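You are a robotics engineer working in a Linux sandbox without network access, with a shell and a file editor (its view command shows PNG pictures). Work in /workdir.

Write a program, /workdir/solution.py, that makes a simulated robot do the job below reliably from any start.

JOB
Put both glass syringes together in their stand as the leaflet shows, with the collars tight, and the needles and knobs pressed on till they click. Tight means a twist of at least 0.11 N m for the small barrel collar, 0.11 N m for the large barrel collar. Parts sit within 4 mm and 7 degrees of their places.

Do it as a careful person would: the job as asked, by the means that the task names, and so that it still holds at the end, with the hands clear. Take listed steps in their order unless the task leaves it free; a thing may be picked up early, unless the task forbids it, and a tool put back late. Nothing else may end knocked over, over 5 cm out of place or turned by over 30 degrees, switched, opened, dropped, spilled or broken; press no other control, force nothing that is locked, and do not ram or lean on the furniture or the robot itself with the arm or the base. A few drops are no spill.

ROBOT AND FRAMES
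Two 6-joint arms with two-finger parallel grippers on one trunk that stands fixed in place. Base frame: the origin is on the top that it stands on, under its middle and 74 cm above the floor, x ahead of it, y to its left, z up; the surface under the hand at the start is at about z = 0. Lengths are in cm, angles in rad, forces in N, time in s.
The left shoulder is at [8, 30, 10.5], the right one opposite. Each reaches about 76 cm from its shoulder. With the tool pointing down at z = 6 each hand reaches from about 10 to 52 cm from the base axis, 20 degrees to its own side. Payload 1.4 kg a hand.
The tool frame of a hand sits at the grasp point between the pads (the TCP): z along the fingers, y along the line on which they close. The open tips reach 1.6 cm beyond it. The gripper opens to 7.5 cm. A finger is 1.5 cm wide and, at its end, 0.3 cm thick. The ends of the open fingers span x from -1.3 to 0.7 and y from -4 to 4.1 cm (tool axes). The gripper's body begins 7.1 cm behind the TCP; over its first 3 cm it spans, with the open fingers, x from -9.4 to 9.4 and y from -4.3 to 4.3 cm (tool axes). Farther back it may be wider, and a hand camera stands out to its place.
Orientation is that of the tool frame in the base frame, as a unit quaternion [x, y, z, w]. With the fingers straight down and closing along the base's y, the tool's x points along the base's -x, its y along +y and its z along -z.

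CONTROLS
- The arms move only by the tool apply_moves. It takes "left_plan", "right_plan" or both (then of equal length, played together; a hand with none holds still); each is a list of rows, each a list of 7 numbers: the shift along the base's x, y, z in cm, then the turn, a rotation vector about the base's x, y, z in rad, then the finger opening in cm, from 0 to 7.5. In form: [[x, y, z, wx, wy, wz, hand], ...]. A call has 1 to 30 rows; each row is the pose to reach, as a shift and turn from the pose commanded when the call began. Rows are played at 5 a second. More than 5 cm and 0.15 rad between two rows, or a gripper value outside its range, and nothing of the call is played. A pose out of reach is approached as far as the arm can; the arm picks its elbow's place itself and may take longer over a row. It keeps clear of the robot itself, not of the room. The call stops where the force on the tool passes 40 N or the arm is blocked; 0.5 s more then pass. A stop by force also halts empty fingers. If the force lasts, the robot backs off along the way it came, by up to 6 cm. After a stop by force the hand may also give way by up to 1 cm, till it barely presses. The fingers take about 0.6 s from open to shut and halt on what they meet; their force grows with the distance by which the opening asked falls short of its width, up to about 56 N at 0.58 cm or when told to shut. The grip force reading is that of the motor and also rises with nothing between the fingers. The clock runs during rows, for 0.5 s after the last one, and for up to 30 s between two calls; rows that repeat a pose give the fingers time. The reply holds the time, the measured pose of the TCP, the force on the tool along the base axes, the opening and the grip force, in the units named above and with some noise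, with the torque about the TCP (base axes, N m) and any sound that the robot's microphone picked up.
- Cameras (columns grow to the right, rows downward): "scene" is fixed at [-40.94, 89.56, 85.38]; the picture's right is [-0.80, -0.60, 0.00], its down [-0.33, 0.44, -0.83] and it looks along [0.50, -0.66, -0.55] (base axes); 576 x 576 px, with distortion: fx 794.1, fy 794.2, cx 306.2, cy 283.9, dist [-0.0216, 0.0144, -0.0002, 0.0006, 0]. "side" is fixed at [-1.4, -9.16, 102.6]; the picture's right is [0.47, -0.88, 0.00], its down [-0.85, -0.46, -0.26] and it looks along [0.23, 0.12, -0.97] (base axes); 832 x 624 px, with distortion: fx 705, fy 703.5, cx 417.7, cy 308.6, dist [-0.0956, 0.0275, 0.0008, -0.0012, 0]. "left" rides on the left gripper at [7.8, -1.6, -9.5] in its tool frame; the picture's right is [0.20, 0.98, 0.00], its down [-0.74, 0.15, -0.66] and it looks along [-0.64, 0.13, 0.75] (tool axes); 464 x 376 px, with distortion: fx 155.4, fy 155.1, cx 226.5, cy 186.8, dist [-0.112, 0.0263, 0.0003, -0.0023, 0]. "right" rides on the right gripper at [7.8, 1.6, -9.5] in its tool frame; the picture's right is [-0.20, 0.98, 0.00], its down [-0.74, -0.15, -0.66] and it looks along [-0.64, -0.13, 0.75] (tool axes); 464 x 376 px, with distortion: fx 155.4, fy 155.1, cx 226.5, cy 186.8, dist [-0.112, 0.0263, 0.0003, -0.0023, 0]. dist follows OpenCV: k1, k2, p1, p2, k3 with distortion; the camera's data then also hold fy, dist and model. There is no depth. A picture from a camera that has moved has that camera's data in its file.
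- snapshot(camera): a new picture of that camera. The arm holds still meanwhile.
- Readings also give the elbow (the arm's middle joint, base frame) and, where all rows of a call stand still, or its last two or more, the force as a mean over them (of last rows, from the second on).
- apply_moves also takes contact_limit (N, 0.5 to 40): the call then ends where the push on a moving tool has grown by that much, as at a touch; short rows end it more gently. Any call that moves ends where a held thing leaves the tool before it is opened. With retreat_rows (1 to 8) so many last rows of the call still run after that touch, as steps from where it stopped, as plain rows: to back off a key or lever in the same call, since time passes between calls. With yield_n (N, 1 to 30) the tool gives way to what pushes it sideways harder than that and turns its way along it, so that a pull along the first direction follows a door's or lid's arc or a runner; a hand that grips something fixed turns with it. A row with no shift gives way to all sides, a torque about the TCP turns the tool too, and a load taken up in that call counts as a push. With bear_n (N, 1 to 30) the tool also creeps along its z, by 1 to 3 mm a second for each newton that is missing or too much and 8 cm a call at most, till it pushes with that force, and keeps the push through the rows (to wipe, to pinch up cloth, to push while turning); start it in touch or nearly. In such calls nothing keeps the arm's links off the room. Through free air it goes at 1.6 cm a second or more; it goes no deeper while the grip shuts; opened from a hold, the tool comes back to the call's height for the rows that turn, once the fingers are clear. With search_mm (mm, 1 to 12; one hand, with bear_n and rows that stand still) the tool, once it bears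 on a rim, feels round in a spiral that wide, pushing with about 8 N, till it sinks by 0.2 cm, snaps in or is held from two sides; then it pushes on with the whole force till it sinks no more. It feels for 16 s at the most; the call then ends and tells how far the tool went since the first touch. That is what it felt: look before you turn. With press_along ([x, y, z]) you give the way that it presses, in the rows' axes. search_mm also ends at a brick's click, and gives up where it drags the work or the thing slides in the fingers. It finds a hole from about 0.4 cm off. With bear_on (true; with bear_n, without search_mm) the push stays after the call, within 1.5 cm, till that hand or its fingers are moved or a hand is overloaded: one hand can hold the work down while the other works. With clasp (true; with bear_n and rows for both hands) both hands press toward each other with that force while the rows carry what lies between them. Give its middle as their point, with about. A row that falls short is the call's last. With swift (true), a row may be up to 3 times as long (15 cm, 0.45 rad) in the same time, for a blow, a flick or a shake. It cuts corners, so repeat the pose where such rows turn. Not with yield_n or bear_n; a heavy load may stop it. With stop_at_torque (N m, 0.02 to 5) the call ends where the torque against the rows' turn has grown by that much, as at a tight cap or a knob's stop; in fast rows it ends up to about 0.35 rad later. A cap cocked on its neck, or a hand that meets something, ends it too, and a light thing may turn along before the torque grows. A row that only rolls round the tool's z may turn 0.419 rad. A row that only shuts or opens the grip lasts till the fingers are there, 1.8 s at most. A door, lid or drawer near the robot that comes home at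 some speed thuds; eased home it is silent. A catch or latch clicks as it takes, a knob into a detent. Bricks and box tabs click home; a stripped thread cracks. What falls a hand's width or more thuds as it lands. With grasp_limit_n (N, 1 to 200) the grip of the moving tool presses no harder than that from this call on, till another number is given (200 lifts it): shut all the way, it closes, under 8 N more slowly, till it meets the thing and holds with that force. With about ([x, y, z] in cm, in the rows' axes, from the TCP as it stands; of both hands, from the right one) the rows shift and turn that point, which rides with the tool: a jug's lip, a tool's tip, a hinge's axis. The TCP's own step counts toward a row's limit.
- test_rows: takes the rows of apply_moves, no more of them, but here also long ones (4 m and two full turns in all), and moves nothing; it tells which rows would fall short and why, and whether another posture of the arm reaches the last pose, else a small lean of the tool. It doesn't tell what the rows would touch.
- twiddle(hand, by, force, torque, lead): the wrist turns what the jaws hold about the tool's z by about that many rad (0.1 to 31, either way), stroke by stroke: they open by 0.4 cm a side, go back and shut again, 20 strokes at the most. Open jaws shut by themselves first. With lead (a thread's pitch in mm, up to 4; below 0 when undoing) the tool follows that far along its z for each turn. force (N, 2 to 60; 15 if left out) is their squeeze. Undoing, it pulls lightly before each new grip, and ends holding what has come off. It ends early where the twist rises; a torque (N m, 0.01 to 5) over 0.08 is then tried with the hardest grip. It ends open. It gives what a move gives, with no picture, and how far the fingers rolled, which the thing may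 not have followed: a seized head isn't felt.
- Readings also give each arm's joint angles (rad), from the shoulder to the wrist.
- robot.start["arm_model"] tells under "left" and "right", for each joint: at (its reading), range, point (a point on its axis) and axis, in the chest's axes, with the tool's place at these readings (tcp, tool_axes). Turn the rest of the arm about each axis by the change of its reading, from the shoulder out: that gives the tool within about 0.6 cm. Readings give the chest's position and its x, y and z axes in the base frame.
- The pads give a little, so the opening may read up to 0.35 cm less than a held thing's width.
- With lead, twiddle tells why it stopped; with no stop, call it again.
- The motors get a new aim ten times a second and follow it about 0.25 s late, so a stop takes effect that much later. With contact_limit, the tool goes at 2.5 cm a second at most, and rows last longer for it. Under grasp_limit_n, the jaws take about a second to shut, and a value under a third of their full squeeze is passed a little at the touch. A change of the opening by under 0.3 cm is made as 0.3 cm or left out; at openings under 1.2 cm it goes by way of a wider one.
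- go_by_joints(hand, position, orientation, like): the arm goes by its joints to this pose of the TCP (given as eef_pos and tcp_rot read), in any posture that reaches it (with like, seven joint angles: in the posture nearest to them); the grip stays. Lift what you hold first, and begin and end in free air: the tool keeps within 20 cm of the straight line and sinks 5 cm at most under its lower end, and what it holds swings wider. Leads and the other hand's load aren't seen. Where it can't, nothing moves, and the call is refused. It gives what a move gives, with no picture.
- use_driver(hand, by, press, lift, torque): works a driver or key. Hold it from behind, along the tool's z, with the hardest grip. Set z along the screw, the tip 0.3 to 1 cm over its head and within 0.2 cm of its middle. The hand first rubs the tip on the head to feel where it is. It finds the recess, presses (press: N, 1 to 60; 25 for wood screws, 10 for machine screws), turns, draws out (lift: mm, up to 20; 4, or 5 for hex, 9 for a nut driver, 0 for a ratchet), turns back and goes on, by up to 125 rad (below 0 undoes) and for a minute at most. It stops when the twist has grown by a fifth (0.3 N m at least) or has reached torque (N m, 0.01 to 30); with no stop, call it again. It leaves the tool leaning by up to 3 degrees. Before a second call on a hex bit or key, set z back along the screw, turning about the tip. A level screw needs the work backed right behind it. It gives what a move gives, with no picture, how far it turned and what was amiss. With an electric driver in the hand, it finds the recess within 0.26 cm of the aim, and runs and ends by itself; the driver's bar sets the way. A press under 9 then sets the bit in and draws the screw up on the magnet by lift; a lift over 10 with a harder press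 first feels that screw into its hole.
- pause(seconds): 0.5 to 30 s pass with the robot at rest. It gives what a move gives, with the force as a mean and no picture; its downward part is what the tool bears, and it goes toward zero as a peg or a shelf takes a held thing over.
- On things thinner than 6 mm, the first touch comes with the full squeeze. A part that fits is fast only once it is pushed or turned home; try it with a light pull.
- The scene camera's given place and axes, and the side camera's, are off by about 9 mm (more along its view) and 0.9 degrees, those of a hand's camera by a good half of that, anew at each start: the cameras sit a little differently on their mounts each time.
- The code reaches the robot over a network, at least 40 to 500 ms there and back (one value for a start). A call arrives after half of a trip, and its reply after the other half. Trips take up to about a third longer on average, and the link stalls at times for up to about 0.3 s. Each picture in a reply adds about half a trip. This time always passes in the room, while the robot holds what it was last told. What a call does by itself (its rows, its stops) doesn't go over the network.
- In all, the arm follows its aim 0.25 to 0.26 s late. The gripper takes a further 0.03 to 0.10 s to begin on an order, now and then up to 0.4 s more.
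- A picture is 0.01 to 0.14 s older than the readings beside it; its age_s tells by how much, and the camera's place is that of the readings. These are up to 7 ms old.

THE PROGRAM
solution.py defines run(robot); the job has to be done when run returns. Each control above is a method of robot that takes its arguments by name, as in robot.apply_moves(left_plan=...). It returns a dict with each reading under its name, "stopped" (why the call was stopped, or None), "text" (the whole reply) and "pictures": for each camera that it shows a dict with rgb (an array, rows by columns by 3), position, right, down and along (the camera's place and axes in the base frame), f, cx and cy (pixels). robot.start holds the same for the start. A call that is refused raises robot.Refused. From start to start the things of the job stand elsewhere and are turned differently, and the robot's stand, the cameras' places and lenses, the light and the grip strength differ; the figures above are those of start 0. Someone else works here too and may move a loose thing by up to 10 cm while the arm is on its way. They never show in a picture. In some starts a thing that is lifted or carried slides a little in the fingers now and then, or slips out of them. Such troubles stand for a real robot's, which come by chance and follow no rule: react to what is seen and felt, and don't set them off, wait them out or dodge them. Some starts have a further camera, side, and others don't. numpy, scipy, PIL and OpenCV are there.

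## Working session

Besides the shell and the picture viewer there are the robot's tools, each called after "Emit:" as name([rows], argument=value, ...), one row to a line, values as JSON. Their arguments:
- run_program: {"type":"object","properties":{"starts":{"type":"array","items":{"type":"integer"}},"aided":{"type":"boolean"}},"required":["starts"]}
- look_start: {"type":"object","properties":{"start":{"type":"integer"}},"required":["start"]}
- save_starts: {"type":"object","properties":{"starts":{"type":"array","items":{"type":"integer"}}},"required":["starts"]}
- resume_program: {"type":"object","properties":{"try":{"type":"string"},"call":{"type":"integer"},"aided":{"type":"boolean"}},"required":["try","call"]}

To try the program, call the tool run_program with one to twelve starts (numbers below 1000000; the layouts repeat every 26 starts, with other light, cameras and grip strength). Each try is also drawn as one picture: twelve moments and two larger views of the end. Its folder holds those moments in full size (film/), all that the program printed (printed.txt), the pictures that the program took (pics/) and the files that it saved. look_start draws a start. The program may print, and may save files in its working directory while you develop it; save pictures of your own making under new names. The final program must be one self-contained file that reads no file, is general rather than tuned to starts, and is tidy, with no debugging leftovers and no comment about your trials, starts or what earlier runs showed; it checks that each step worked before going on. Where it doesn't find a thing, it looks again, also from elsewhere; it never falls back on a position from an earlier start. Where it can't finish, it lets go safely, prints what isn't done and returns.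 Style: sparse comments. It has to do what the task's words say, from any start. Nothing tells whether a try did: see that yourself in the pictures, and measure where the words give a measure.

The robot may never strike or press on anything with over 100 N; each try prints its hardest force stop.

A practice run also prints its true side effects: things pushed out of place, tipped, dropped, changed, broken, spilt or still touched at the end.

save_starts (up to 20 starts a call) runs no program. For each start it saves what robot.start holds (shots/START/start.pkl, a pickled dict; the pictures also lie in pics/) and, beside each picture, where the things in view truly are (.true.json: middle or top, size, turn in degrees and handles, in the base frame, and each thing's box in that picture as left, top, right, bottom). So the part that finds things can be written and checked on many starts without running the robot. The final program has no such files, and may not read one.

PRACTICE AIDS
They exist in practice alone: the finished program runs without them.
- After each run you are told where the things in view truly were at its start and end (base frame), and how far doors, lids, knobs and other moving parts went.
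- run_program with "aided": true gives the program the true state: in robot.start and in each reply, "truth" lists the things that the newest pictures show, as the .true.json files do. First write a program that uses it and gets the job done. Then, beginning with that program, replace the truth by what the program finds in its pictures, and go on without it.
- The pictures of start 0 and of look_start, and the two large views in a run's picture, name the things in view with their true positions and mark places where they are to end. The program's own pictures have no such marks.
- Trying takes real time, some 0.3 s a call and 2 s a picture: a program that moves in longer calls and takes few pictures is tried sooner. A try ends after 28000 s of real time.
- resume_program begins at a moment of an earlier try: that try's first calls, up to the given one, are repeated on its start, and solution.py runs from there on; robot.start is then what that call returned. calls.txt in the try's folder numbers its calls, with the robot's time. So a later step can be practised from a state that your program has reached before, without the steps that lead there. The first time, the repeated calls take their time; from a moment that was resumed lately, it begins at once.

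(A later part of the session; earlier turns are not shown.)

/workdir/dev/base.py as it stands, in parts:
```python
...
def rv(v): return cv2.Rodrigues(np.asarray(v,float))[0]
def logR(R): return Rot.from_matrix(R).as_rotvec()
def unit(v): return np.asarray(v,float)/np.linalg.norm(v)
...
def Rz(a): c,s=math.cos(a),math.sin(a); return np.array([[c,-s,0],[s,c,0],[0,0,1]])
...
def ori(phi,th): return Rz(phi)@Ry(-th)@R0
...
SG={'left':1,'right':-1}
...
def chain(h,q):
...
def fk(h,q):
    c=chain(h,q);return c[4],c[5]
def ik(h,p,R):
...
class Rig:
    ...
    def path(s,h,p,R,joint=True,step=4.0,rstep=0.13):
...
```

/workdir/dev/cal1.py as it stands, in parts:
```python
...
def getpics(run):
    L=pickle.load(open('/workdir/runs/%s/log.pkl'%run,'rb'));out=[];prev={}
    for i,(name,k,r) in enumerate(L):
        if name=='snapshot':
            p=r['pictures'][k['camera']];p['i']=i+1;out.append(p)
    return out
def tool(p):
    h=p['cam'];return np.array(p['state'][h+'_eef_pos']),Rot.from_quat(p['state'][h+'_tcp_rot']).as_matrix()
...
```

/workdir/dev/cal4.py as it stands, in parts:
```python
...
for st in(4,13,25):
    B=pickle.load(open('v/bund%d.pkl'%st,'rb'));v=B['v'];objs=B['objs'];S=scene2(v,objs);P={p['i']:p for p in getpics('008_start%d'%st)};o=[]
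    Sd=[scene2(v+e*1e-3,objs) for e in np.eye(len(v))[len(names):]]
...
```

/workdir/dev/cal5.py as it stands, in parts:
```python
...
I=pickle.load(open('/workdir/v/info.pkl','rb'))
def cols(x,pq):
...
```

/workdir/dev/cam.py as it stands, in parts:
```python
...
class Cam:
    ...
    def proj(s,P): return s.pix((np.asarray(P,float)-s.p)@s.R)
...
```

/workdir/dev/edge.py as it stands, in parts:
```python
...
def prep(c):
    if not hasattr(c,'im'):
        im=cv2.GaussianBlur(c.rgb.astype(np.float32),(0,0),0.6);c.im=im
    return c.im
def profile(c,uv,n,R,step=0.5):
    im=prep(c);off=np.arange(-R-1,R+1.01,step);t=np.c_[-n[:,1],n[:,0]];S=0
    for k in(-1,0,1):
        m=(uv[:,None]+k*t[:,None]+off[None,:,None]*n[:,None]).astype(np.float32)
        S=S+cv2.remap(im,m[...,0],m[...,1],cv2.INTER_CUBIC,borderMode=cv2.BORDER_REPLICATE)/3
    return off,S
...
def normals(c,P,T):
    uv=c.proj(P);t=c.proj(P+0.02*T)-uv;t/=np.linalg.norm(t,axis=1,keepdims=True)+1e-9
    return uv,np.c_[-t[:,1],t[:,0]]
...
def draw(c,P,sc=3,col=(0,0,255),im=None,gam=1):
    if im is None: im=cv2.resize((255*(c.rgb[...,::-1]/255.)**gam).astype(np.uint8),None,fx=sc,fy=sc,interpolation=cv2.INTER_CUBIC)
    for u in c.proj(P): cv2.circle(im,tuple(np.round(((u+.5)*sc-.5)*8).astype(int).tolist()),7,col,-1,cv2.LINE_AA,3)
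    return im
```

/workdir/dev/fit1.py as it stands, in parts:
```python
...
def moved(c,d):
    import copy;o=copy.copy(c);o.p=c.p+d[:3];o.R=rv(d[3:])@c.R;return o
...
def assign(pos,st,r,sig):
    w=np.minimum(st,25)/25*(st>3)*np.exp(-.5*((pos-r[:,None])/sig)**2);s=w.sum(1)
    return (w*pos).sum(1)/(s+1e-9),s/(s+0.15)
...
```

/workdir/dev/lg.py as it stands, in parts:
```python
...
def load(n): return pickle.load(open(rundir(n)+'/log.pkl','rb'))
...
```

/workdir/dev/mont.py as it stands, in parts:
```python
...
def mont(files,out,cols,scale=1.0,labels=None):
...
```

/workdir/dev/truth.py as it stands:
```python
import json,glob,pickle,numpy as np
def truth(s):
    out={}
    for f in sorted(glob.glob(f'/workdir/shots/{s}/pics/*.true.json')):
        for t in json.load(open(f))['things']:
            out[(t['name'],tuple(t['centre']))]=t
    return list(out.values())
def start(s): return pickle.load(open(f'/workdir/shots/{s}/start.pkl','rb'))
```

View /workdir/v/a.png

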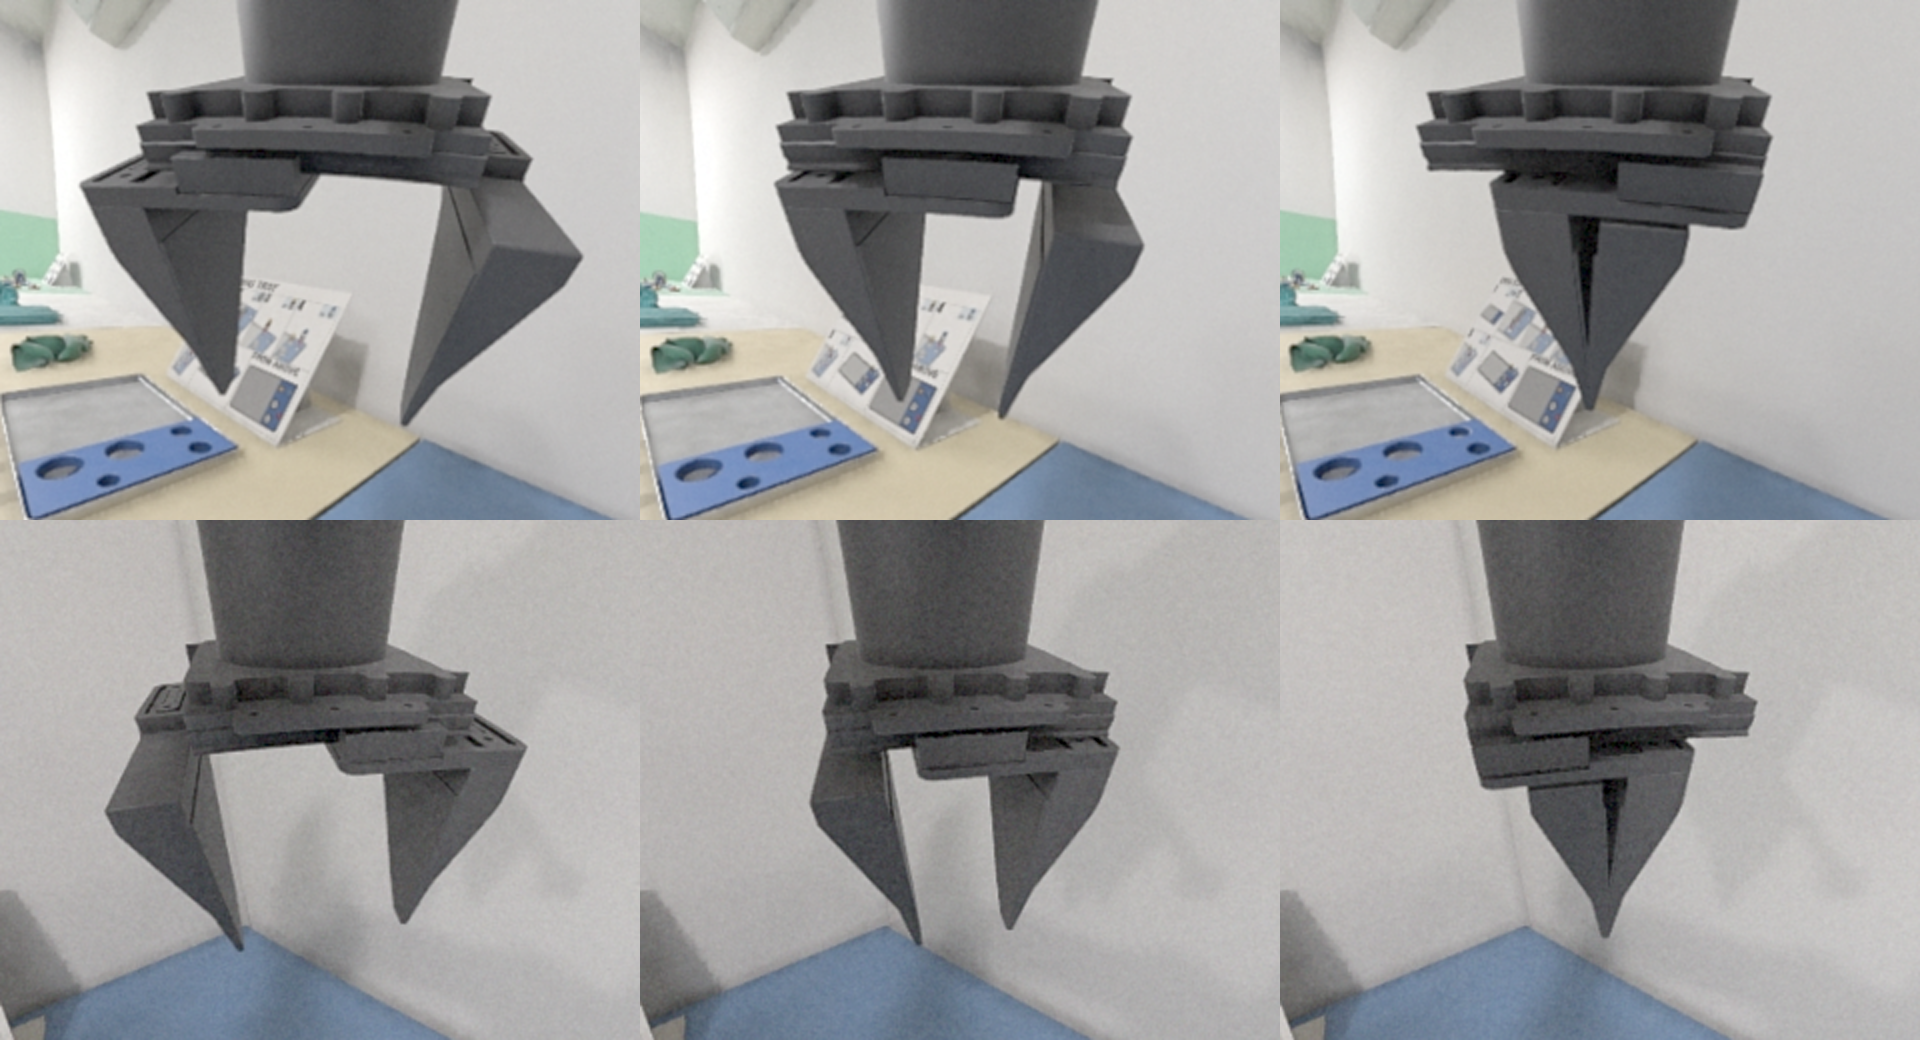

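```bash
cd /workdir; cat > dev/fing1.py <<'E'
from cal1 import *
import cal5
from cal5 import I,cols
def posterior(st):
    terms=['mp','mr','dq','base','btilt','grav','dirn'];sc=dict(mp=2,base=2.5,btilt=2,grav=1,dirn=.7);X=I[st];H=None;pq=X[0]['q']
    for x in X:
        o,Jq,r=cols(x,pq);pq=x['q']
        if x['tag']!='cal': continue
        M=np.hstack([o[t]*sc.get(t,1) for t in terms]);n=M.shape[1];no=len(x['g'])-6;N=2*n+no
        J=np.zeros((6+no,N+6));k=n*(x['h']=='right');J[:6,k:k+n]=M;J[6:,2*n:N]=np.diag(np.tile([.05,.05,.3],no//3));J[:6,N:]=Jq*.06*D;r=np.r_[r,np.zeros(no)]
        h=J.T@x['H']@J;g=J.T@(x['H']@r+x['g']);h[N:,N:]+=np.eye(6);Iv=np.linalg.inv(h[N:,N:])
        if H is None: H=np.eye(N);b=np.zeros(N)
        H+=h[:N,:N]-h[:N,N:]@Iv@h[N:,:N];b+=g[:N]-h[:N,N:]@Iv@g[N:]
    C=np.linalg.inv(H);v=C@b;s=np.r_[[.8]*3,[.5*D]*3]
    return {h:(v[k*n:k*n+6]*s,C[k*n:k*n+6,k*n:k*n+6]*np.outer(s,s)) for k,h in enumerate(SG)}
def toolcam(p):
    c=Cam(p);pt,Rt=tool(p);c.mp=Rt.T@(c.p-pt);c.mR=Rt.T@c.R;c.hand=p['cam'];c.op=p['state'][c.hand+'_opening'];return c
def setm(c,m): c.p=c.mp+m[:3];c.R=rv(m[3:])@c.mR;return c
if __name__=='__main__':
    M={st:posterior(st) for st in I};pickle.dump(M,open('v/mounts.pkl','wb'))
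    for st in M:
        for h in SG: print(st,h,M[st][h][0]/[1,1,1,D,D,D],np.sqrt(np.diag(M[st][h][1]))/[1,1,1,D,D,D])
    P=[setm(toolcam(p),M[4][p['cam']][0]) for p in getpics('008_start4') if p['tag']=='grip']
    def uv(X,Y): return np.array([463-(X/2+80-.25),375-(Y/2-.25)])
    clicks={'A tip':(1,{0:(222,394),1:(258,401),3:(307,410),4:(403,404),5:(369,411),7:(329,417)}),'A tipfar':(1,{0:(236,388),1:(270,396),4:(394,399),5:(361,406)}),'A knee':(1,{0:(119,259),1:(158,258),3:(226,258),4:(503,279),5:(461,281),7:(405,281)}),
     'A top':(1,{0:(82,185),1:(137,184),3:(211,182),4:(526,227),5:(479,227),7:(414,226)}),'B tip':(-1,{0:(403,426),1:(361,419),3:(314,410),4:(242,431),5:(281,425),7:(323,417)}),'B conc':(-1,{0:(438,381),1:(388,375),4:(205,388),5:(255,384)}),
     'B knee':(-1,{0:(582,257),1:(503,245),3:(409,229),4:(106,291),5:(171,282),7:(248,268)}),'B top':(-1,{0:(522,182),1:(476,185),4:(146,217),5:(188,222)}),
     'rail1':(0,{0:(147,92),4:(468,153)}),'rail2':(0,{0:(137,125),4:(475,186)}),'rail3':(0,{0:(490,96),4:(186,162)}),'rail4':(0,{0:(493,135),4:(184,193)}),'rail5':(0,{3:(143,168),7:(466,217)}),'rail6':(0,{0:(473,80),4:(187,126)})}
    for k,(s,c) in clicks.items():
        A=np.zeros((3,3));b=np.zeros(3);L=[]
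        for i,xy in c.items():
            cam=P[i];m=np.array([1,SG[cam.hand],1]);d=cam.ray(uv(*xy))*m;o=cam.p*m-[0,s*cam.op/2,0];N=np.eye(3)-np.outer(d,d);A+=N;b+=N@o;L.append((N,o))
        x=np.linalg.solve(A,b);print(k,x,[round(np.linalg.norm(N@(x-o)),2) for N,o in L])
    for k,s,i,pts in(('Afar',1,0,[(236,385),(240,320),(247,212)]),('Anear',1,0,[(228,392),(200,330),(160,244),(146,210)]),('Bfar',-1,0,[(402,415),(415,335),(443,190)]),('Bnear',-1,0,[(405,420),(470,300),(495,250)])):
        for xy in pts:
            cam=P[i];d=cam.ray(uv(*xy));t=(s*cam.op/2-cam.p[1])/d[1];print(k,cam.p+t*d)
E
python3 dev/fing1.py | sed 's/np.float64//g'
```

```text
4 left [-0.046 -0.104  0.213  0.037  0.611 -0.134] [0.025 0.101 0.031 0.034 0.048 0.47 ]
4 right [ 0.638  0.657 -1.186  0.356 -0.126 -0.043] [0.03  0.101 0.033 0.04  0.055 0.47 ]
13 left [ 0.546 -0.271 -0.165 -0.192  0.045  0.196] [0.024 0.101 0.03  0.033 0.049 0.47 ]
13 right [ 0.245  0.682 -0.003 -0.272 -0.359  0.246] [0.028 0.101 0.031 0.038 0.048 0.47 ]
25 left [ 0.772  0.281 -1.014 -0.25   0.301  0.091] [0.023 0.102 0.029 0.034 0.043 0.47 ]
25 right [ 0.853 -0.451 -0.954 -0.139 -0.204  0.269] [0.026 0.101 0.027 0.037 0.052 0.47 ]
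A tip [0.625 0.073 1.426] [(0.05), (0.12), (0.08), (0.09), (0.05), (0.07)]
A tipfar [-0.302  0.019  2.211] [(0.05), (0.07), (0.07), (0.01)]
A knee [ 0.212  2.543 -4.9  ] [(0.34), (0.22), (0.13), (0.12), (0.17), (0.32)]
A top [ 0.451  2.281 -7.013] [(0.14), (0.11), (0.05), (0.02), (0.08), (0.2)]
B tip [ 0.516 -0.203  1.559] [(0.09), (0.08), (0.05), (0.06), (0.06), (0.1)]
B conc [ 0.159 -0.964 -1.111] [(0.18), (0.21), (0.31), (0.08)]
B knee [ 0.616 -2.516 -6.298] [(0.12), (0.1), (0.1), (0.06), (0.08), (0.16)]
B top [-5.275 -2.807 -5.877] [(0.13), (0.23), (0.24), (0.18)]
rail1 [-1.712  4.751 -8.555] [(0.06), (0.06)]
rail2 [ 0.008  4.084 -8.088] [(0.05), (0.05)]
rail3 [-2.048 -3.862 -8.532] [(0.0), (0.0)]
rail4 [-1.381 -4.029 -7.895] [(0.03), (0.03)]
rail5 [ 0.041  4.198 -7.193] [(0.13), (0.13)]
rail6 [-9.135 -4.532 -8.484] [(0.04), (0.04)]
Afar [-0.435  3.75   2.121]
Afar [-2.229  3.75  -0.371]
Afar [-4.777  3.75  -4.176]
Anear [0.336 3.75  1.686]
Anear [ 0.706  3.75  -2.291]
Anear [ 1.121  3.75  -5.632]
Anear [ 1.19   3.75  -6.544]
Bfar [ 0.554 -3.75   0.903]
Bfar [-1.786 -3.75  -1.22 ]
Bfar [-4.359 -3.75  -5.704]
Bnear [ 1.172 -3.75   0.315]
Bnear [ 2.228 -3.75  -5.687]
Bnear [ 2.396 -3.75  -6.837]
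```

```bash
cd /workdir; cat > dev/fing2.py <<'E'
from fing1 import *
M=pickle.load(open('v/mounts.pkl','rb'))
C=[]
for st in M:
    for p in getpics('008_start%d'%st):
        if p['tag']=='grip': c=toolcam(p);c.key=(st,c.hand);prep(c);C.append(c)
m={(st,h):M[st][h][0].copy() for st in M for h in SG};keys=list(m)
c0=setm(C[0],m[C[0].key])
def bp(X,Y,s,axis,val):
    d=c0.ray(np.array([463-(X/2+80-.25),375-(Y/2-.25)]));o=c0.p-[0,s*3.75,0];return o+d*(val-o[axis])/d[axis]
# name, finger, least opening, two ends (bright side on the right of the run, flipped picture)
SEG=[('a far',1,3,bp(237,378,1,1,0),bp(247,218,1,1,0)),('a out',1,-1,bp(126,268,1,0,.8),bp(190,346,1,0,.6)),('a out2',1,-1,bp(200,360,1,0,.55),bp(218,388,1,0,.5)),('a top',1,-1,bp(86,192,1,0,.8),bp(115,252,1,0,.8)),
 ('b far',-1,3,bp(442,196,-1,0,-4.5),bp(404,400,-1,0,-.9)),('b out2',-1,-1,bp(411,417,-1,0,.5),bp(432,389,-1,0,.55)),('b out',-1,-1,bp(450,371,-1,0,.6),bp(574,264,-1,0,.8)),
 ('wrist l',0,-1,bp(241,6,0,0,-3.8),bp(244,70,0,0,-3.8)),('wrist r',0,-1,bp(444,70,0,0,-4.6),bp(457,6,0,0,-4.6)),('rail',0,6,bp(325,175,0,2,-7.2),bp(436,185,0,2,-7.2)),
 ('a bar',1,3,bp(252,211,1,2,-6.3),bp(288,211,1,2,-6.3)),('a tip',1,3,bp(224,394,1,2,1.6),bp(234,390,1,2,1.6))]
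E=np.array([[s[3],s[4]] for s in SEG]);E0=E.copy()
def pts(c,E):
    P=[];T=[];W=[]
    for i,s in enumerate(SEG):
        if c.op<s[2]: continue
        n=max(3,int(np.linalg.norm(E0[i,1]-E0[i,0])*3));t=np.linspace(0,1,n);f=np.array([1,SG[c.hand],1])
        P.append((E[i,0]+np.outer(t,E[i,1]-E[i,0])+[0,s[1]*c.op/2,0])*f);T.append(np.tile(unit(E[i,1]-E[i,0])*f,(n,1)));W+=[(i,x) for x in t]
    return np.vstack(P),np.vstack(T),np.array(W)
def step_edges(c,uv,n,R):
    off,S=profile(c,uv,n,R);S=S.max(2);G=(S[:,2:]-S[:,:-2]);G=np.where(S[:,:-2]<110,G,0);off=off[1:-1]
    a,b,d=G[:,:-2],G[:,1:-1],G[:,2:];pk=(b>a)&(b>=d);pos=off[1:-1]+.25*(a-d)/np.minimum(a-2*b+d,-1e-6);st=np.where(pk,b,0);idx=np.argsort(-st,1)[:,:3]
    return np.take_along_axis(pos,idx,1),np.take_along_axis(st,idx,1)*(np.take_along_axis(st,idx,1)>10)
nE=E.size;N=nE+6*len(keys)
for it,(R,sig) in enumerate([(8,4),(8,3),(6,2),(5,1.5),(4,1),(3,.7),(3,.5),(3,.4),(3,.4)]):
    dat=[]
    for c in C:
        setm(c,m[c.key]);P,T,W=pts(c,E);uv,n=normals(c,P,T);n=n*SG[c.hand];pos,stg=step_edges(c,uv,n,R);J=np.zeros((len(P),N));k=nE+6*keys.index(c.key)
        J[:,k:k+6]=np.array([((moved(c,e*1e-3).proj(P)-uv)*n).sum(1)*1e3 for e in np.eye(6)]).T;g=-J[:,k:k+3]*[1,SG[c.hand],1]
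        for r,(i,t) in enumerate(W): i=int(i);J[r,6*i:6*i+3]=g[r]*(1-t);J[r,6*i+3:6*i+6]=g[r]*t
        dat.append((J,pos,stg,W[:,0]))
    J,pos,stg,sid=[np.concatenate(x) for x in zip(*dat)];d=np.zeros(N)
    H0=np.zeros((N,N));b0=np.zeros(N);pr=np.full(E.shape,1/.7**2);Ep=E0.copy()
    for i in(0,4): pr[i,:,1]=1/.01**2;Ep[i,:,1]=0
    pr[11,:,2]=1/.05**2
    H0[:nE,:nE]=np.diag(pr.ravel());b0[:nE]=(pr*(Ep-E)).ravel()
    nrm=np.cross(E[0,1]-E[0,0],[0,1,0]);nrm=unit(nrm)
    for e in(0,1):
        t=(E[4,e]-E[0,0])@(E[0,1]-E[0,0])/np.sum((E[0,1]-E[0,0])**2);j=np.zeros(N);j[24+3*e:27+3*e]=nrm;j[:3]=-nrm*(1-t);j[3:6]=-nrm*t;H0+=np.outer(j,j)/.02**2;b0-=j*((E[4,e]-E[0,0])@nrm)/.02**2
    for k,key in enumerate(keys):
        mu,Cv=M[key[0]][key[1]];Iv=np.linalg.inv(Cv+np.diag(np.r_[[.03**2]*3,[(.05*D)**2]*3]));s=slice(nE+6*k,nE+6*k+6);H0[s,s]=Iv;b0[s]=Iv@(mu-m[key])
    for k in range(4):
        y,w=assign(pos,stg,J@d,sig);ww=w/(sig**2*3);d=np.linalg.solve(H0+J.T@(J*ww[:,None]),b0+J.T@(ww*y))
    E=E+d[:nE].reshape(E.shape)
    for k,key in enumerate(keys): m[key]=m[key]+d[nE+6*k:nE+6*k+6]
r=y-J@d
for i,s in enumerate(SEG): k=sid==i;print(s[0],E[i].ravel(),'w %.2f rms %.2f'%(w[k].mean(),np.sqrt((w*r*r)[k].sum()/w[k].sum())))
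for key in keys: print(key,m[key]/[1,1,1,D,D,D],(m[key]-M[key[0]][key[1]][0])/[1,1,1,D,D,D])
pickle.dump((SEG,E,m),open('v/fing.pkl','wb'))
ims=[draw(setm(c,m[c.key]),pts(c,E)[0],gam=.6)[::-1,::-1][:780,240:1200] for c in C]
mont([ims[i] for i in(0,3,13,20)],'v/a.png',2,.9)
E
python3 dev/fing2.py
```

```text
a far [-0.413  0.009  1.633 -4.431  0.    -4.134] w 0.78 rms 0.33
a out [ 0.941  1.832 -4.596  0.94   0.506 -1.39 ] w 0.81 rms 0.30
a out2 [ 0.978  0.366 -0.492  0.815  0.122  1.275] w 0.77 rms 0.34
a top [ 0.804  2.202 -6.807  0.792  2.183 -5.115] w 0.72 rms 0.37
b far [-4.476 -0.04  -4.221 -0.476 -0.003  1.558] w 0.62 rms 0.38
b out2 [ 0.78  -0.286  0.995  0.754 -0.636 -0.91 ] w 0.76 rms 0.41
b out [ 0.787 -0.934 -1.961  0.741 -2.62  -5.952] w 0.64 rms 0.46
wrist l [ -3.121   2.564 -10.085  -3.216   2.602  -8.83 ] w 0.68 rms 0.29
wrist r [-4.146 -2.784 -8.789 -3.843 -2.773 -9.928] w 0.67 rms 0.30
rail [-0.052 -0.442 -7.096 -0.129 -2.771 -7.068] w 0.85 rms 0.20
a bar [ 0.638 -2.41  -6.411  0.576 -3.291 -6.422] w 0.81 rms 0.28
a tip [0.542 0.129 1.59  0.184 0.065 1.589] w 0.81 rms 0.28
(4, 'left') [-0.045 -0.117  0.197  0.049  0.587 -0.483] [ 0.001 -0.013 -0.016  0.011 -0.024 -0.348]
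(4, 'right') [ 0.694  0.578 -1.1    0.333 -0.092  0.308] [ 0.056 -0.079  0.086 -0.024  0.034  0.351]
(13, 'left') [ 0.545 -0.25  -0.194 -0.203  0.049  0.232] [-0.001  0.021 -0.029 -0.01   0.003  0.036]
(13, 'right') [ 0.296  0.672  0.097 -0.283 -0.337  0.397] [ 0.051 -0.01   0.1   -0.01   0.022  0.151]
(25, 'left') [ 0.622  0.137 -1.202 -0.294  0.25  -0.562] [-0.149 -0.144 -0.188 -0.043 -0.051 -0.652]
(25, 'right') [ 0.879 -0.596 -0.893 -0.141 -0.184  0.299] [ 0.026 -0.145  0.061 -0.001  0.02   0.03 ]
```

View /workdir/v/a.png

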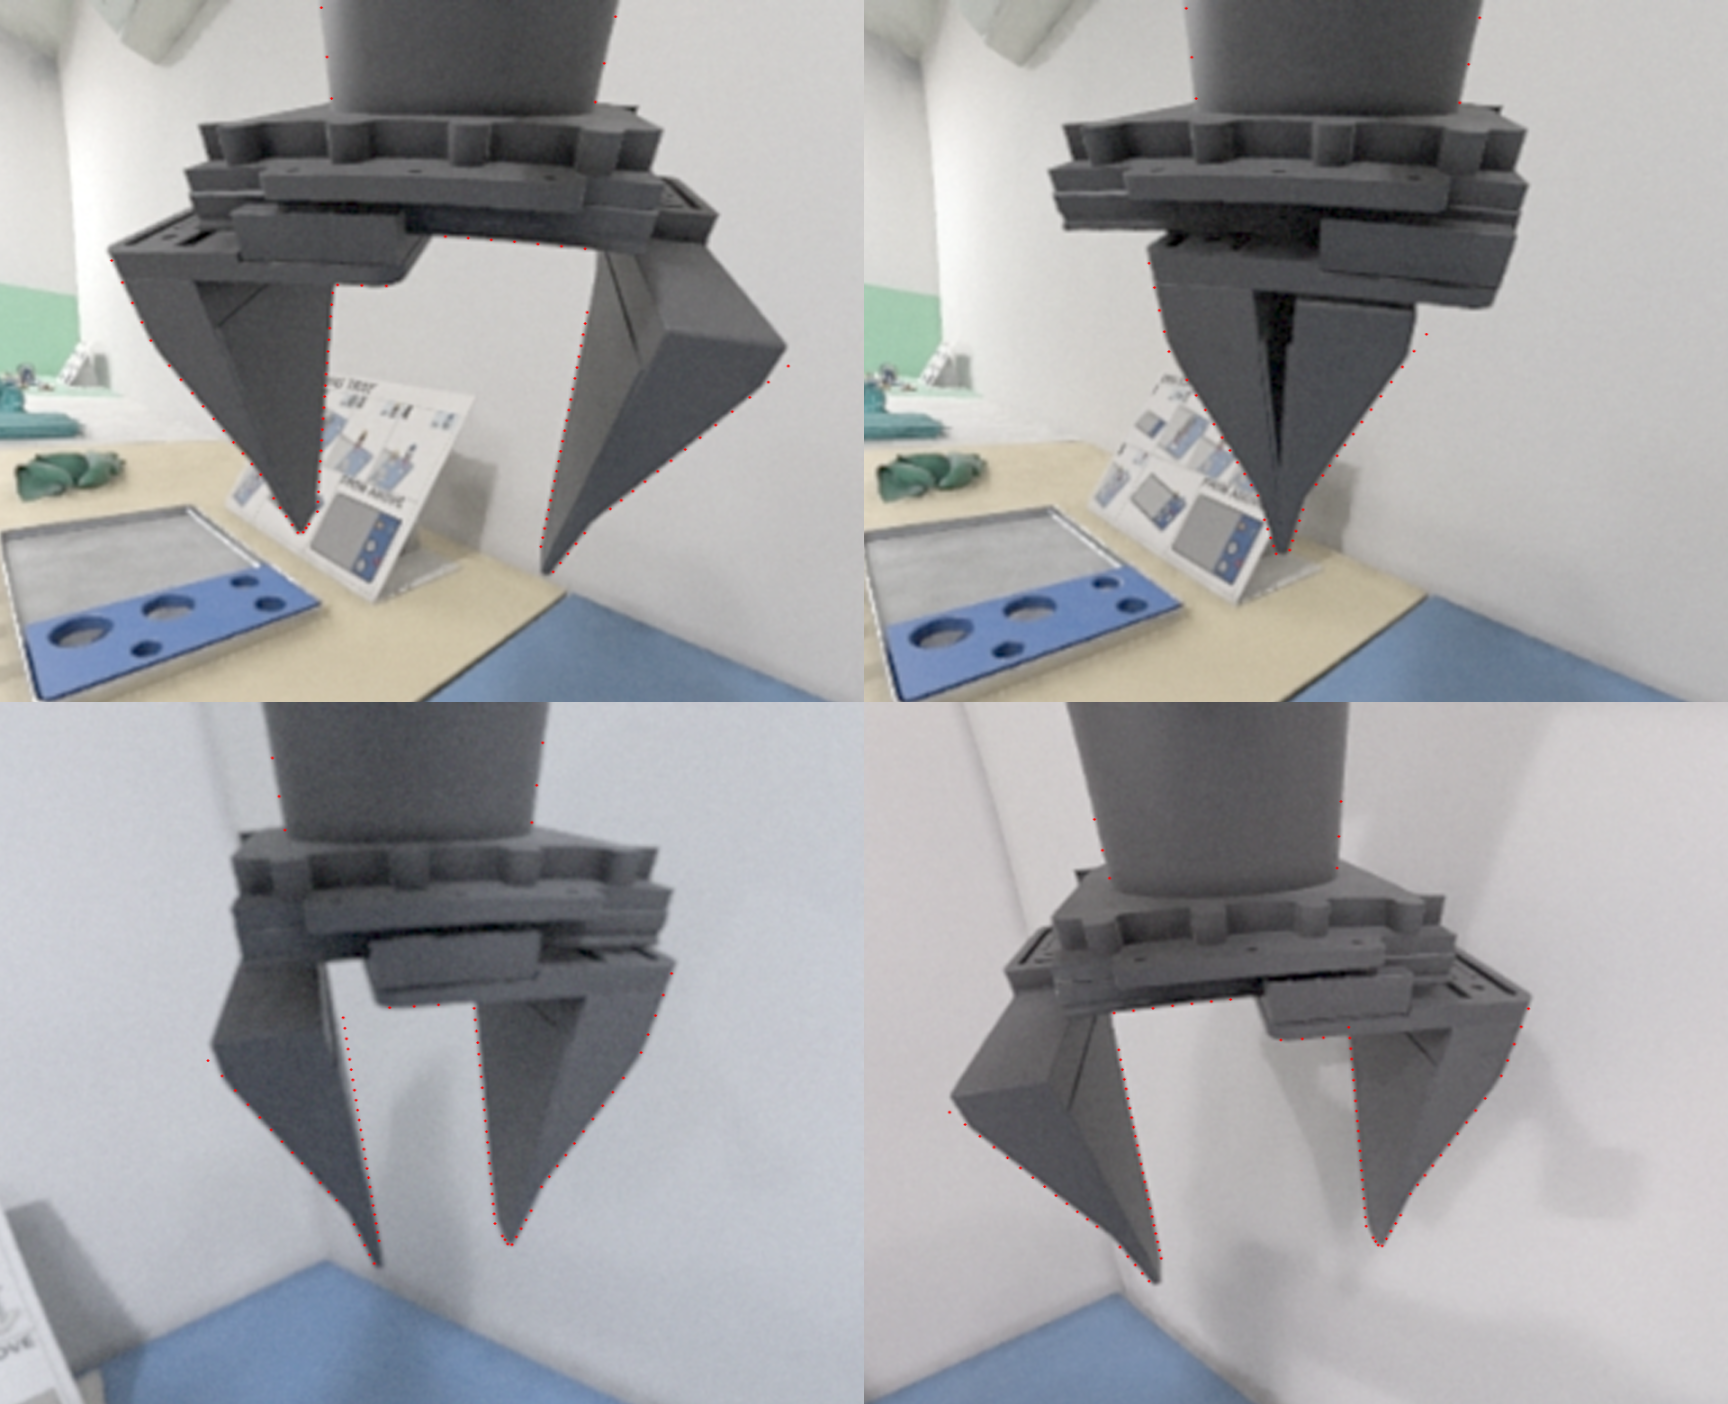

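```bash
cd /workdir; cat > dev/fing2.py <<'E'
from fing1 import *
from truth import start
M=pickle.load(open('v/mounts.pkl','rb'))
C=[]
for st in M:
    for p in getpics('008_start%d'%st):
        if p['tag']=='grip': c=toolcam(p);c.key=(st,c.hand);prep(c);C.append(c)
m={(st,h):M[st][h][0].copy() for st in M for h in SG};keys=list(m)
SEG=[('far',{1:3,-1:6},[-.55,0,1.4],[-4.3,0,-4.]),('out',{1:-1,-1:3},[.9,1.8,-4.4],[.9,.65,-1.6]),('out2',{1:-1,-1:6},[.9,.45,-.6],[.7,.2,1.2]),('top',{1:-1},[.8,2.2,-6.8],[.8,2.18,-5.2]),
 ('wrist l',{0:-1},[-3.12,2.56,-10.08],[-3.2,2.6,-8.83]),('wrist r',{0:-1},[-4.15,-2.78,-8.8],[-3.84,-2.77,-9.93]),('rail',{0:6},[-.05,-.44,-7.1],[-.13,-2.77,-7.07]),
 ('bar',{1:3},[.64,-2.41,-6.41],[.58,-3.2,-6.42]),('tip',{1:3},[.45,.1,1.6],[.05,.05,1.6])]
E=np.array([[s[2],s[3]] for s in SEG],float);E0=E.copy()
def pts(c,E):
    P=[];T=[];W=[]
    for i,s in enumerate(SEG):
      for k,op in s[1].items():
        if c.op<op: continue
        n=max(3,int(np.linalg.norm(E0[i,1]-E0[i,0])*3));t=np.linspace(0,1,n);f=np.array([1,SG[c.hand]*(k or 1),1])
        P.append((E[i,0]+np.outer(t,E[i,1]-E[i,0])+[0,abs(k)*c.op/2,0])*f);T.append(np.tile(unit(E[i,1]-E[i,0])*f*f[1],(n,1)));W+=[(i,x,f[1],k) for x in t]
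    return np.vstack(P),np.vstack(T),np.array(W)
def step_edges(c,uv,n,R):
    off,S=profile(c,uv,n,R);S=S.max(2);G=(S[:,2:]-S[:,:-2]);G=np.where(S[:,:-2]<130,G,0);off=off[1:-1]
    a,b,d=G[:,:-2],G[:,1:-1],G[:,2:];pk=(b>a)&(b>=d);pos=off[1:-1]+.25*(a-d)/np.minimum(a-2*b+d,-1e-6);st=np.where(pk,b,0);idx=np.argsort(-st,1)[:,:3]
    return np.take_along_axis(pos,idx,1),np.take_along_axis(st,idx,1)*(np.take_along_axis(st,idx,1)>10)
nE=E.size;N=nE+7*len(keys);bias={k:0. for k in keys}
for it,(R,sig) in enumerate([(8,3),(6,2),(5,1.5),(4,1),(3,.7),(3,.5),(3,.4),(3,.4),(3,.4)]):
    dat=[]
    for c in C:
        setm(c,m[c.key]);P,T,W=pts(c,E);uv,n=normals(c,P,T);pos,stg=step_edges(c,uv,n,R);pos=pos-bias[c.key];J=np.zeros((len(P),N));k=nE+7*keys.index(c.key)
        J[:,k:k+6]=np.array([((moved(c,e*1e-3).proj(P)-uv)*n).sum(1)*1e3 for e in np.eye(6)]).T;J[:,k+6]=1;g=-J[:,k:k+3].copy();g[:,1]*=W[:,2]
        for r,(i,t,_,_) in enumerate(W): i=int(i);J[r,6*i:6*i+3]=g[r]*(1-t);J[r,6*i+3:6*i+6]=g[r]*t
        dat.append((J,pos,stg,W,np.full(len(P),c.op)))
    J,pos,stg,W,ops=[np.concatenate(x) for x in zip(*dat)];d=np.zeros(N)
    H0=np.zeros((N,N));b0=np.zeros(N);pr=np.full(E.shape,1/.5**2)
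    pr[0,:,1]=1/.01**2;pr[-1,:,2]=1/.05**2
    H0[:nE,:nE]=np.diag(pr.ravel());b0[:nE]=(pr*(E0-E)).ravel()
    for k,key in enumerate(keys):
        mu,Cv=M[key[0]][key[1]];Iv=np.linalg.inv(Cv+np.diag(np.r_[[.03**2]*3,[(.05*D)**2]*3]));s=slice(nE+7*k,nE+7*k+6);H0[s,s]=Iv;b0[s]=Iv@(mu-m[key]);H0[s.stop,s.stop]=100;b0[s.stop]=-100*bias[key]
    for k in range(4):
        y,w=assign(pos,stg,J@d,sig);ww=w/(sig**2*3);d=np.linalg.solve(H0+J.T@(J*ww[:,None]),b0+J.T@(ww*y))
    E=E+d[:nE].reshape(E.shape)
    for k,key in enumerate(keys): m[key]=m[key]+d[nE+7*k:nE+7*k+6];bias[key]+=d[nE+7*k+6]
r=y-J@d
for i,s in enumerate(SEG):
    print(s[0],E[i].ravel(),end=' ')
    for f in s[1]: k=(W[:,0]==i)&(W[:,3]==f);print('| w %.2f rms %.2f'%(w[k].mean(),np.sqrt((w*r*r)[k].sum()/w[k].sum())),[round(float(np.average(r[kk],weights=w[kk])),2) for o in(7.5,4,2,0) for kk in[k&(abs(ops-o)<.3)] if kk.any()],end=' ')
    print()
for key in keys: print(key,m[key]/[1,1,1,D,D,D],(m[key]-M[key[0]][key[1]][0])/[1,1,1,D,D,D],round(bias[key],2))
pickle.dump((SEG,E,m),open('v/fing.pkl','wb'))
ims=[draw(setm(c,m[c.key]),pts(c,E)[0],gam=.6)[::-1,::-1][:780,240:1200] for c in C]
mont([ims[i] for i in(0,12,16,20)],'v/a.png',2,.9)
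E
python3 dev/fing2.py
```

```text
far [-0.582 -0.008  1.306 -4.273  0.022 -3.697] | w 0.82 rms 0.31 [0.15, -0.22] | w 0.72 rms 0.43 [0.01] 
out [ 0.756  1.941 -4.339  0.77   0.76  -1.552] | w 0.78 rms 0.34 [0.01, 0.07, 0.21, -0.65] | w 0.85 rms 0.20 [-0.06, 0.22] 
out2 [ 0.87   0.482 -0.596  0.801  0.191  1.202] | w 0.79 rms 0.33 [-0.14, 0.1, 0.31, -0.35] | w 0.85 rms 0.19 [0.06] 
top [ 0.715  2.282 -6.792  0.782  2.206 -5.197] | w 0.75 rms 0.38 [-0.19, 0.17, 0.43, -0.32] 
wrist l [ -3.192   2.596 -10.066  -3.017   2.528  -8.862] | w 0.74 rms 0.29 [0.15, -0.09, -0.1, 0.05] 
wrist r [-3.98  -2.784 -8.782 -3.861 -2.792 -9.934] | w 0.71 rms 0.27 [-0.12, 0.07, 0.07, -0.01] 
rail [ 0.005 -0.439 -7.112 -0.092 -2.767 -7.073] | w 0.85 rms 0.22 [-0.0] 
bar [ 0.684 -2.41  -6.433  0.668 -3.201 -6.445] | w 0.83 rms 0.21 [0.07, -0.06] 
tip [0.45  0.119 1.592 0.048 0.091 1.59 ] | w 0.84 rms 0.20 [-0.08, 0.08] 
(4, 'left') [-0.031 -0.001  0.194  0.061  0.6    0.111] [ 0.015  0.103 -0.02   0.024 -0.011  0.245] -0.02
(4, 'right') [ 0.712  0.488 -1.098  0.328 -0.103 -0.135] [ 0.074 -0.168  0.089 -0.029  0.024 -0.092] -0.05
(13, 'left') [ 0.557 -0.164 -0.198 -0.184  0.052  0.662] [ 0.011  0.107 -0.033  0.009  0.007  0.466] 0.01
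(13, 'right') [ 0.304  0.591  0.093 -0.28  -0.346 -0.028] [ 0.06  -0.09   0.096 -0.008  0.013 -0.274] -0.09
(25, 'left') [ 0.645  0.254 -1.197 -0.293  0.257  0.025] [-0.126 -0.027 -0.183 -0.042 -0.044 -0.066] 0.05
(25, 'right') [ 0.895 -0.686 -0.89  -0.166 -0.18  -0.114] [ 0.042 -0.235  0.063 -0.027  0.024 -0.383] -0.01
```

```bash
cd /workdir; cat > dev/arm.py <<'E'
from base import *
# a: joint offsets 6, base shift 3, base tilt 2, sag 4, play 1, mount shift 3, mount turn 3
MEAN=np.r_[np.zeros(11),np.array([.05,.05,.27,.65])*D,-.11*D,np.zeros(6)]
SD=np.r_[np.array([.7,.5,.5,2.2,1.5,2])*D,.9,.4,.4,.3*D,1.2*D,np.array([.02,.05,.08,.25])*D,.03*D,[.7]*3,[.4*D]*3]
def axes(h,q):
    p2,p3,p4,w,p,R,B=chain(h,q);y=Rz(q[0])[:,1]
    A=np.array([Z,y,y,y,B[:,0],-R[:,2]]);O=np.array([[6,30*SG[h],0],p2,p3,p4,w,w])
    M=np.array([(p2+p3)/2,(p3+p4)/2,(p4+w)/2,w+R@[0,0,2],w+R@[.5,0,9]]);m=np.array([1.2,1,.45,.4,.6])*.0981
    g=np.array([np.cross(m[j-1:]@(M[j-1:]-O[j]),-Z)@A[j] for j in(1,2,3,4)])
    return A,O,g,p,R
def true_pose(h,q,a,way=0,e=0,jac=False):
    g=axes(h,q)[2];A,O,_,p,R=axes(h,q+a[:6]+np.r_[a[15]*way,a[11:15]*g,0]+e)
    b=np.array([6,30*SG[h],0]);T=rv(np.r_[a[9:11],0]);P=b+T@(p-b)+a[6:9]
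    if not jac: return P,T@R
    J=np.zeros((6,16));J[:3,:6]=np.cross(A,p-O).T;J[3:,:6]=A.T;J[:3,6:9]=np.eye(3);J[:3,9:11]=np.cross(np.eye(3)[:2],p-b).T;J[3:5,9:11]=np.eye(2);J[:,11:15]=J[:,1:5]*g;J[:,15]=J[:,0]*way
    return P,T@R,J
def cam_pose(h,q,a,mp,mR,way=0,e=0):
    p,R,J=true_pose(h,q,a,way,e,True);d=R@(mp+a[16:19]);K=np.zeros((6,22));K[:,:16]=J;K[:3,:16]+=np.cross(J[3:].T,d).T;K[:3,16:19]=R;K[3:,19:]=R
    return p+d,R@rv(a[19:])@mR,K
def solve(h,p,R,a,way=0):
    P,Q=p,R
    for k in range(4):
        q=ik(h,P,Q)
        if q is None: return None
        x,X=true_pose(h,q,a,way);P=P+p-x;Q=R@X.T@Q
    return ik(h,P,Q)
E
cat > dev/cal6.py <<'E'
import sys;sys.path.insert(0,'/workdir/dev')
from arm import *
I=pickle.load(open('/workdir/v/info.pkl','rb'));m=pickle.load(open('/workdir/v/fing.pkl','rb'))[2];out={}
for st in I:
    X=I[st];no=len(X[0]['g'])-6;N=44+no;v=np.r_[MEAN,MEAN,np.zeros(no)];mu=v.copy();sd=np.r_[SD,SD,np.tile([.03,.03,.3],no//3)]
    for k,h in enumerate(SG): mu[22*k+16:22*k+22]=m[st,h];sd[22*k+16:22*k+22]=[.04,.03,.06,.001,.001,.003]
    for it in range(4):
        H=np.diag(1/sd**2);b=H@(mu-v);pq=X[0]['q'];E=[]
        for x in X:
            way=np.sign(x['q'][0]-pq[0]);pq=x['q']
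            if x['tag']!='cal': continue
            k=22*(x['h']=='right');p,R,K=cam_pose(x['h'],x['q'],v[k:k+22],x['mp'],x['mR'],way)
            J=np.zeros((6+no,N+6));J[:6,k:k+22]=K;J[6:,44:N]=np.eye(no);J[:6,N:]=K[:,:6]*.06*D;r=np.r_[x['p']-p,logR(x['R']@R.T),-v[44:]]
            h=J.T@x['H']@J;g=J.T@(x['H']@r+x['g']);h[N:,N:]+=np.eye(6);Iv=np.linalg.inv(h[N:,N:]);H+=h[:N,:N]-h[:N,N:]@Iv@h[N:,:N];b+=g[:N]-h[:N,N:]@Iv@g[N:];E.append(r[:6])
        v=v+np.linalg.solve(H,b)
    print(st,np.median(abs(np.array(E)),0)*1.48/[1,1,1,D,D,D],v[44:])
    for k,h in enumerate(SG): a=v[22*k:22*k+22];out[st,h]=a;print('  ',h,a[:6]/D,a[6:9],a[9:11]/D,a[11:16]/D,a[16:19]-m[st,h][:3])
    for h in SG:
        q=ik(h,np.array([30,10*SG[h],12.]),ori(-SG[h]*.6,.5));p,R=true_pose(h,q,out[st,h]);print('    err',p-fk(h,q)[0],logR(R@fk(h,q)[1].T)/D)
pickle.dump(out,open('/workdir/v/arms.pkl','wb'))
E
python3 dev/cal6.py
```

```text
4 [0.028 0.036 0.037 0.05  0.054 0.07 ] [-0.003  0.009 -0.009  0.005 -0.009  0.009 -0.003 -0.002 -0.071  0.001  0.001 -0.072]
   left [ 0.279  0.427 -0.165 -2.627 -1.36   1.68 ] [-0.892  0.219  0.115] [-0.114 -0.85 ] [ 0.04   0.048  0.2    0.721 -0.095] [ 0.009 -0.018  0.034]
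   right [-0.529 -0.437 -0.069  2.302  1.127 -0.487] [ 0.965 -0.149 -0.358] [-0.028 -0.357] [ 0.053  0.068  0.212  0.899 -0.121] [-0.024  0.05  -0.023]
    err [-0.561 -0.686  0.493] [-2.865 -0.942  1.045]
    err [-0.027 -0.809 -0.602] [-0.717  2.378 -0.439]
13 [0.035 0.035 0.028 0.053 0.083 0.09 ] [ 0.    -0.001  0.021  0.     0.003  0.039 -0.004  0.002 -0.081  0.001 -0.002  0.003]
   left [-0.386  0.175 -0.151  2.009  0.758 -1.002] [ 0.919 -0.081 -0.148] [-0.047 -0.714] [ 0.044  0.061  0.281  0.625 -0.124] [ 0.005 -0.005  0.052]
   right [-0.124  0.042  0.124  1.125  0.832 -2.808] [ 0.756 -0.287 -0.286] [ 0.075 -0.933] [ 0.056  0.062  0.26   0.632 -0.097] [ 0.001  0.011 -0.069]
    err [ 0.089  0.633 -0.396] [ 2.646  0.688 -0.921]
    err [-0.221 -0.458 -0.458] [ 0.389  1.869 -2.217]
25 [0.041 0.041 0.034 0.088 0.091 0.093] [-0.01   0.004  0.045  0.026  0.013 -0.073  0.003  0.001 -0.041 -0.018 -0.016  0.013]
   left [-0.661  0.635  0.522 -3.208  2.013 -1.206] [-0.629 -0.293  0.351] [-0.343 -1.535] [ 0.068  0.054  0.32   0.791 -0.091] [ 0.102 -0.008  0.113]
   right [-0.31   0.437  0.108 -0.158  0.237 -2.805] [ 0.23  -0.061 -0.154] [ 0.216 -1.22 ] [ 0.057  0.075  0.26   0.643 -0.098] [-0.028  0.038 -0.056]
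    err [-0.101 -0.553  0.613] [ 0.67  -3.931 -0.721]
    err [-0.243 -0.142 -0.224] [ 0.704  0.611 -2.66 ]
```

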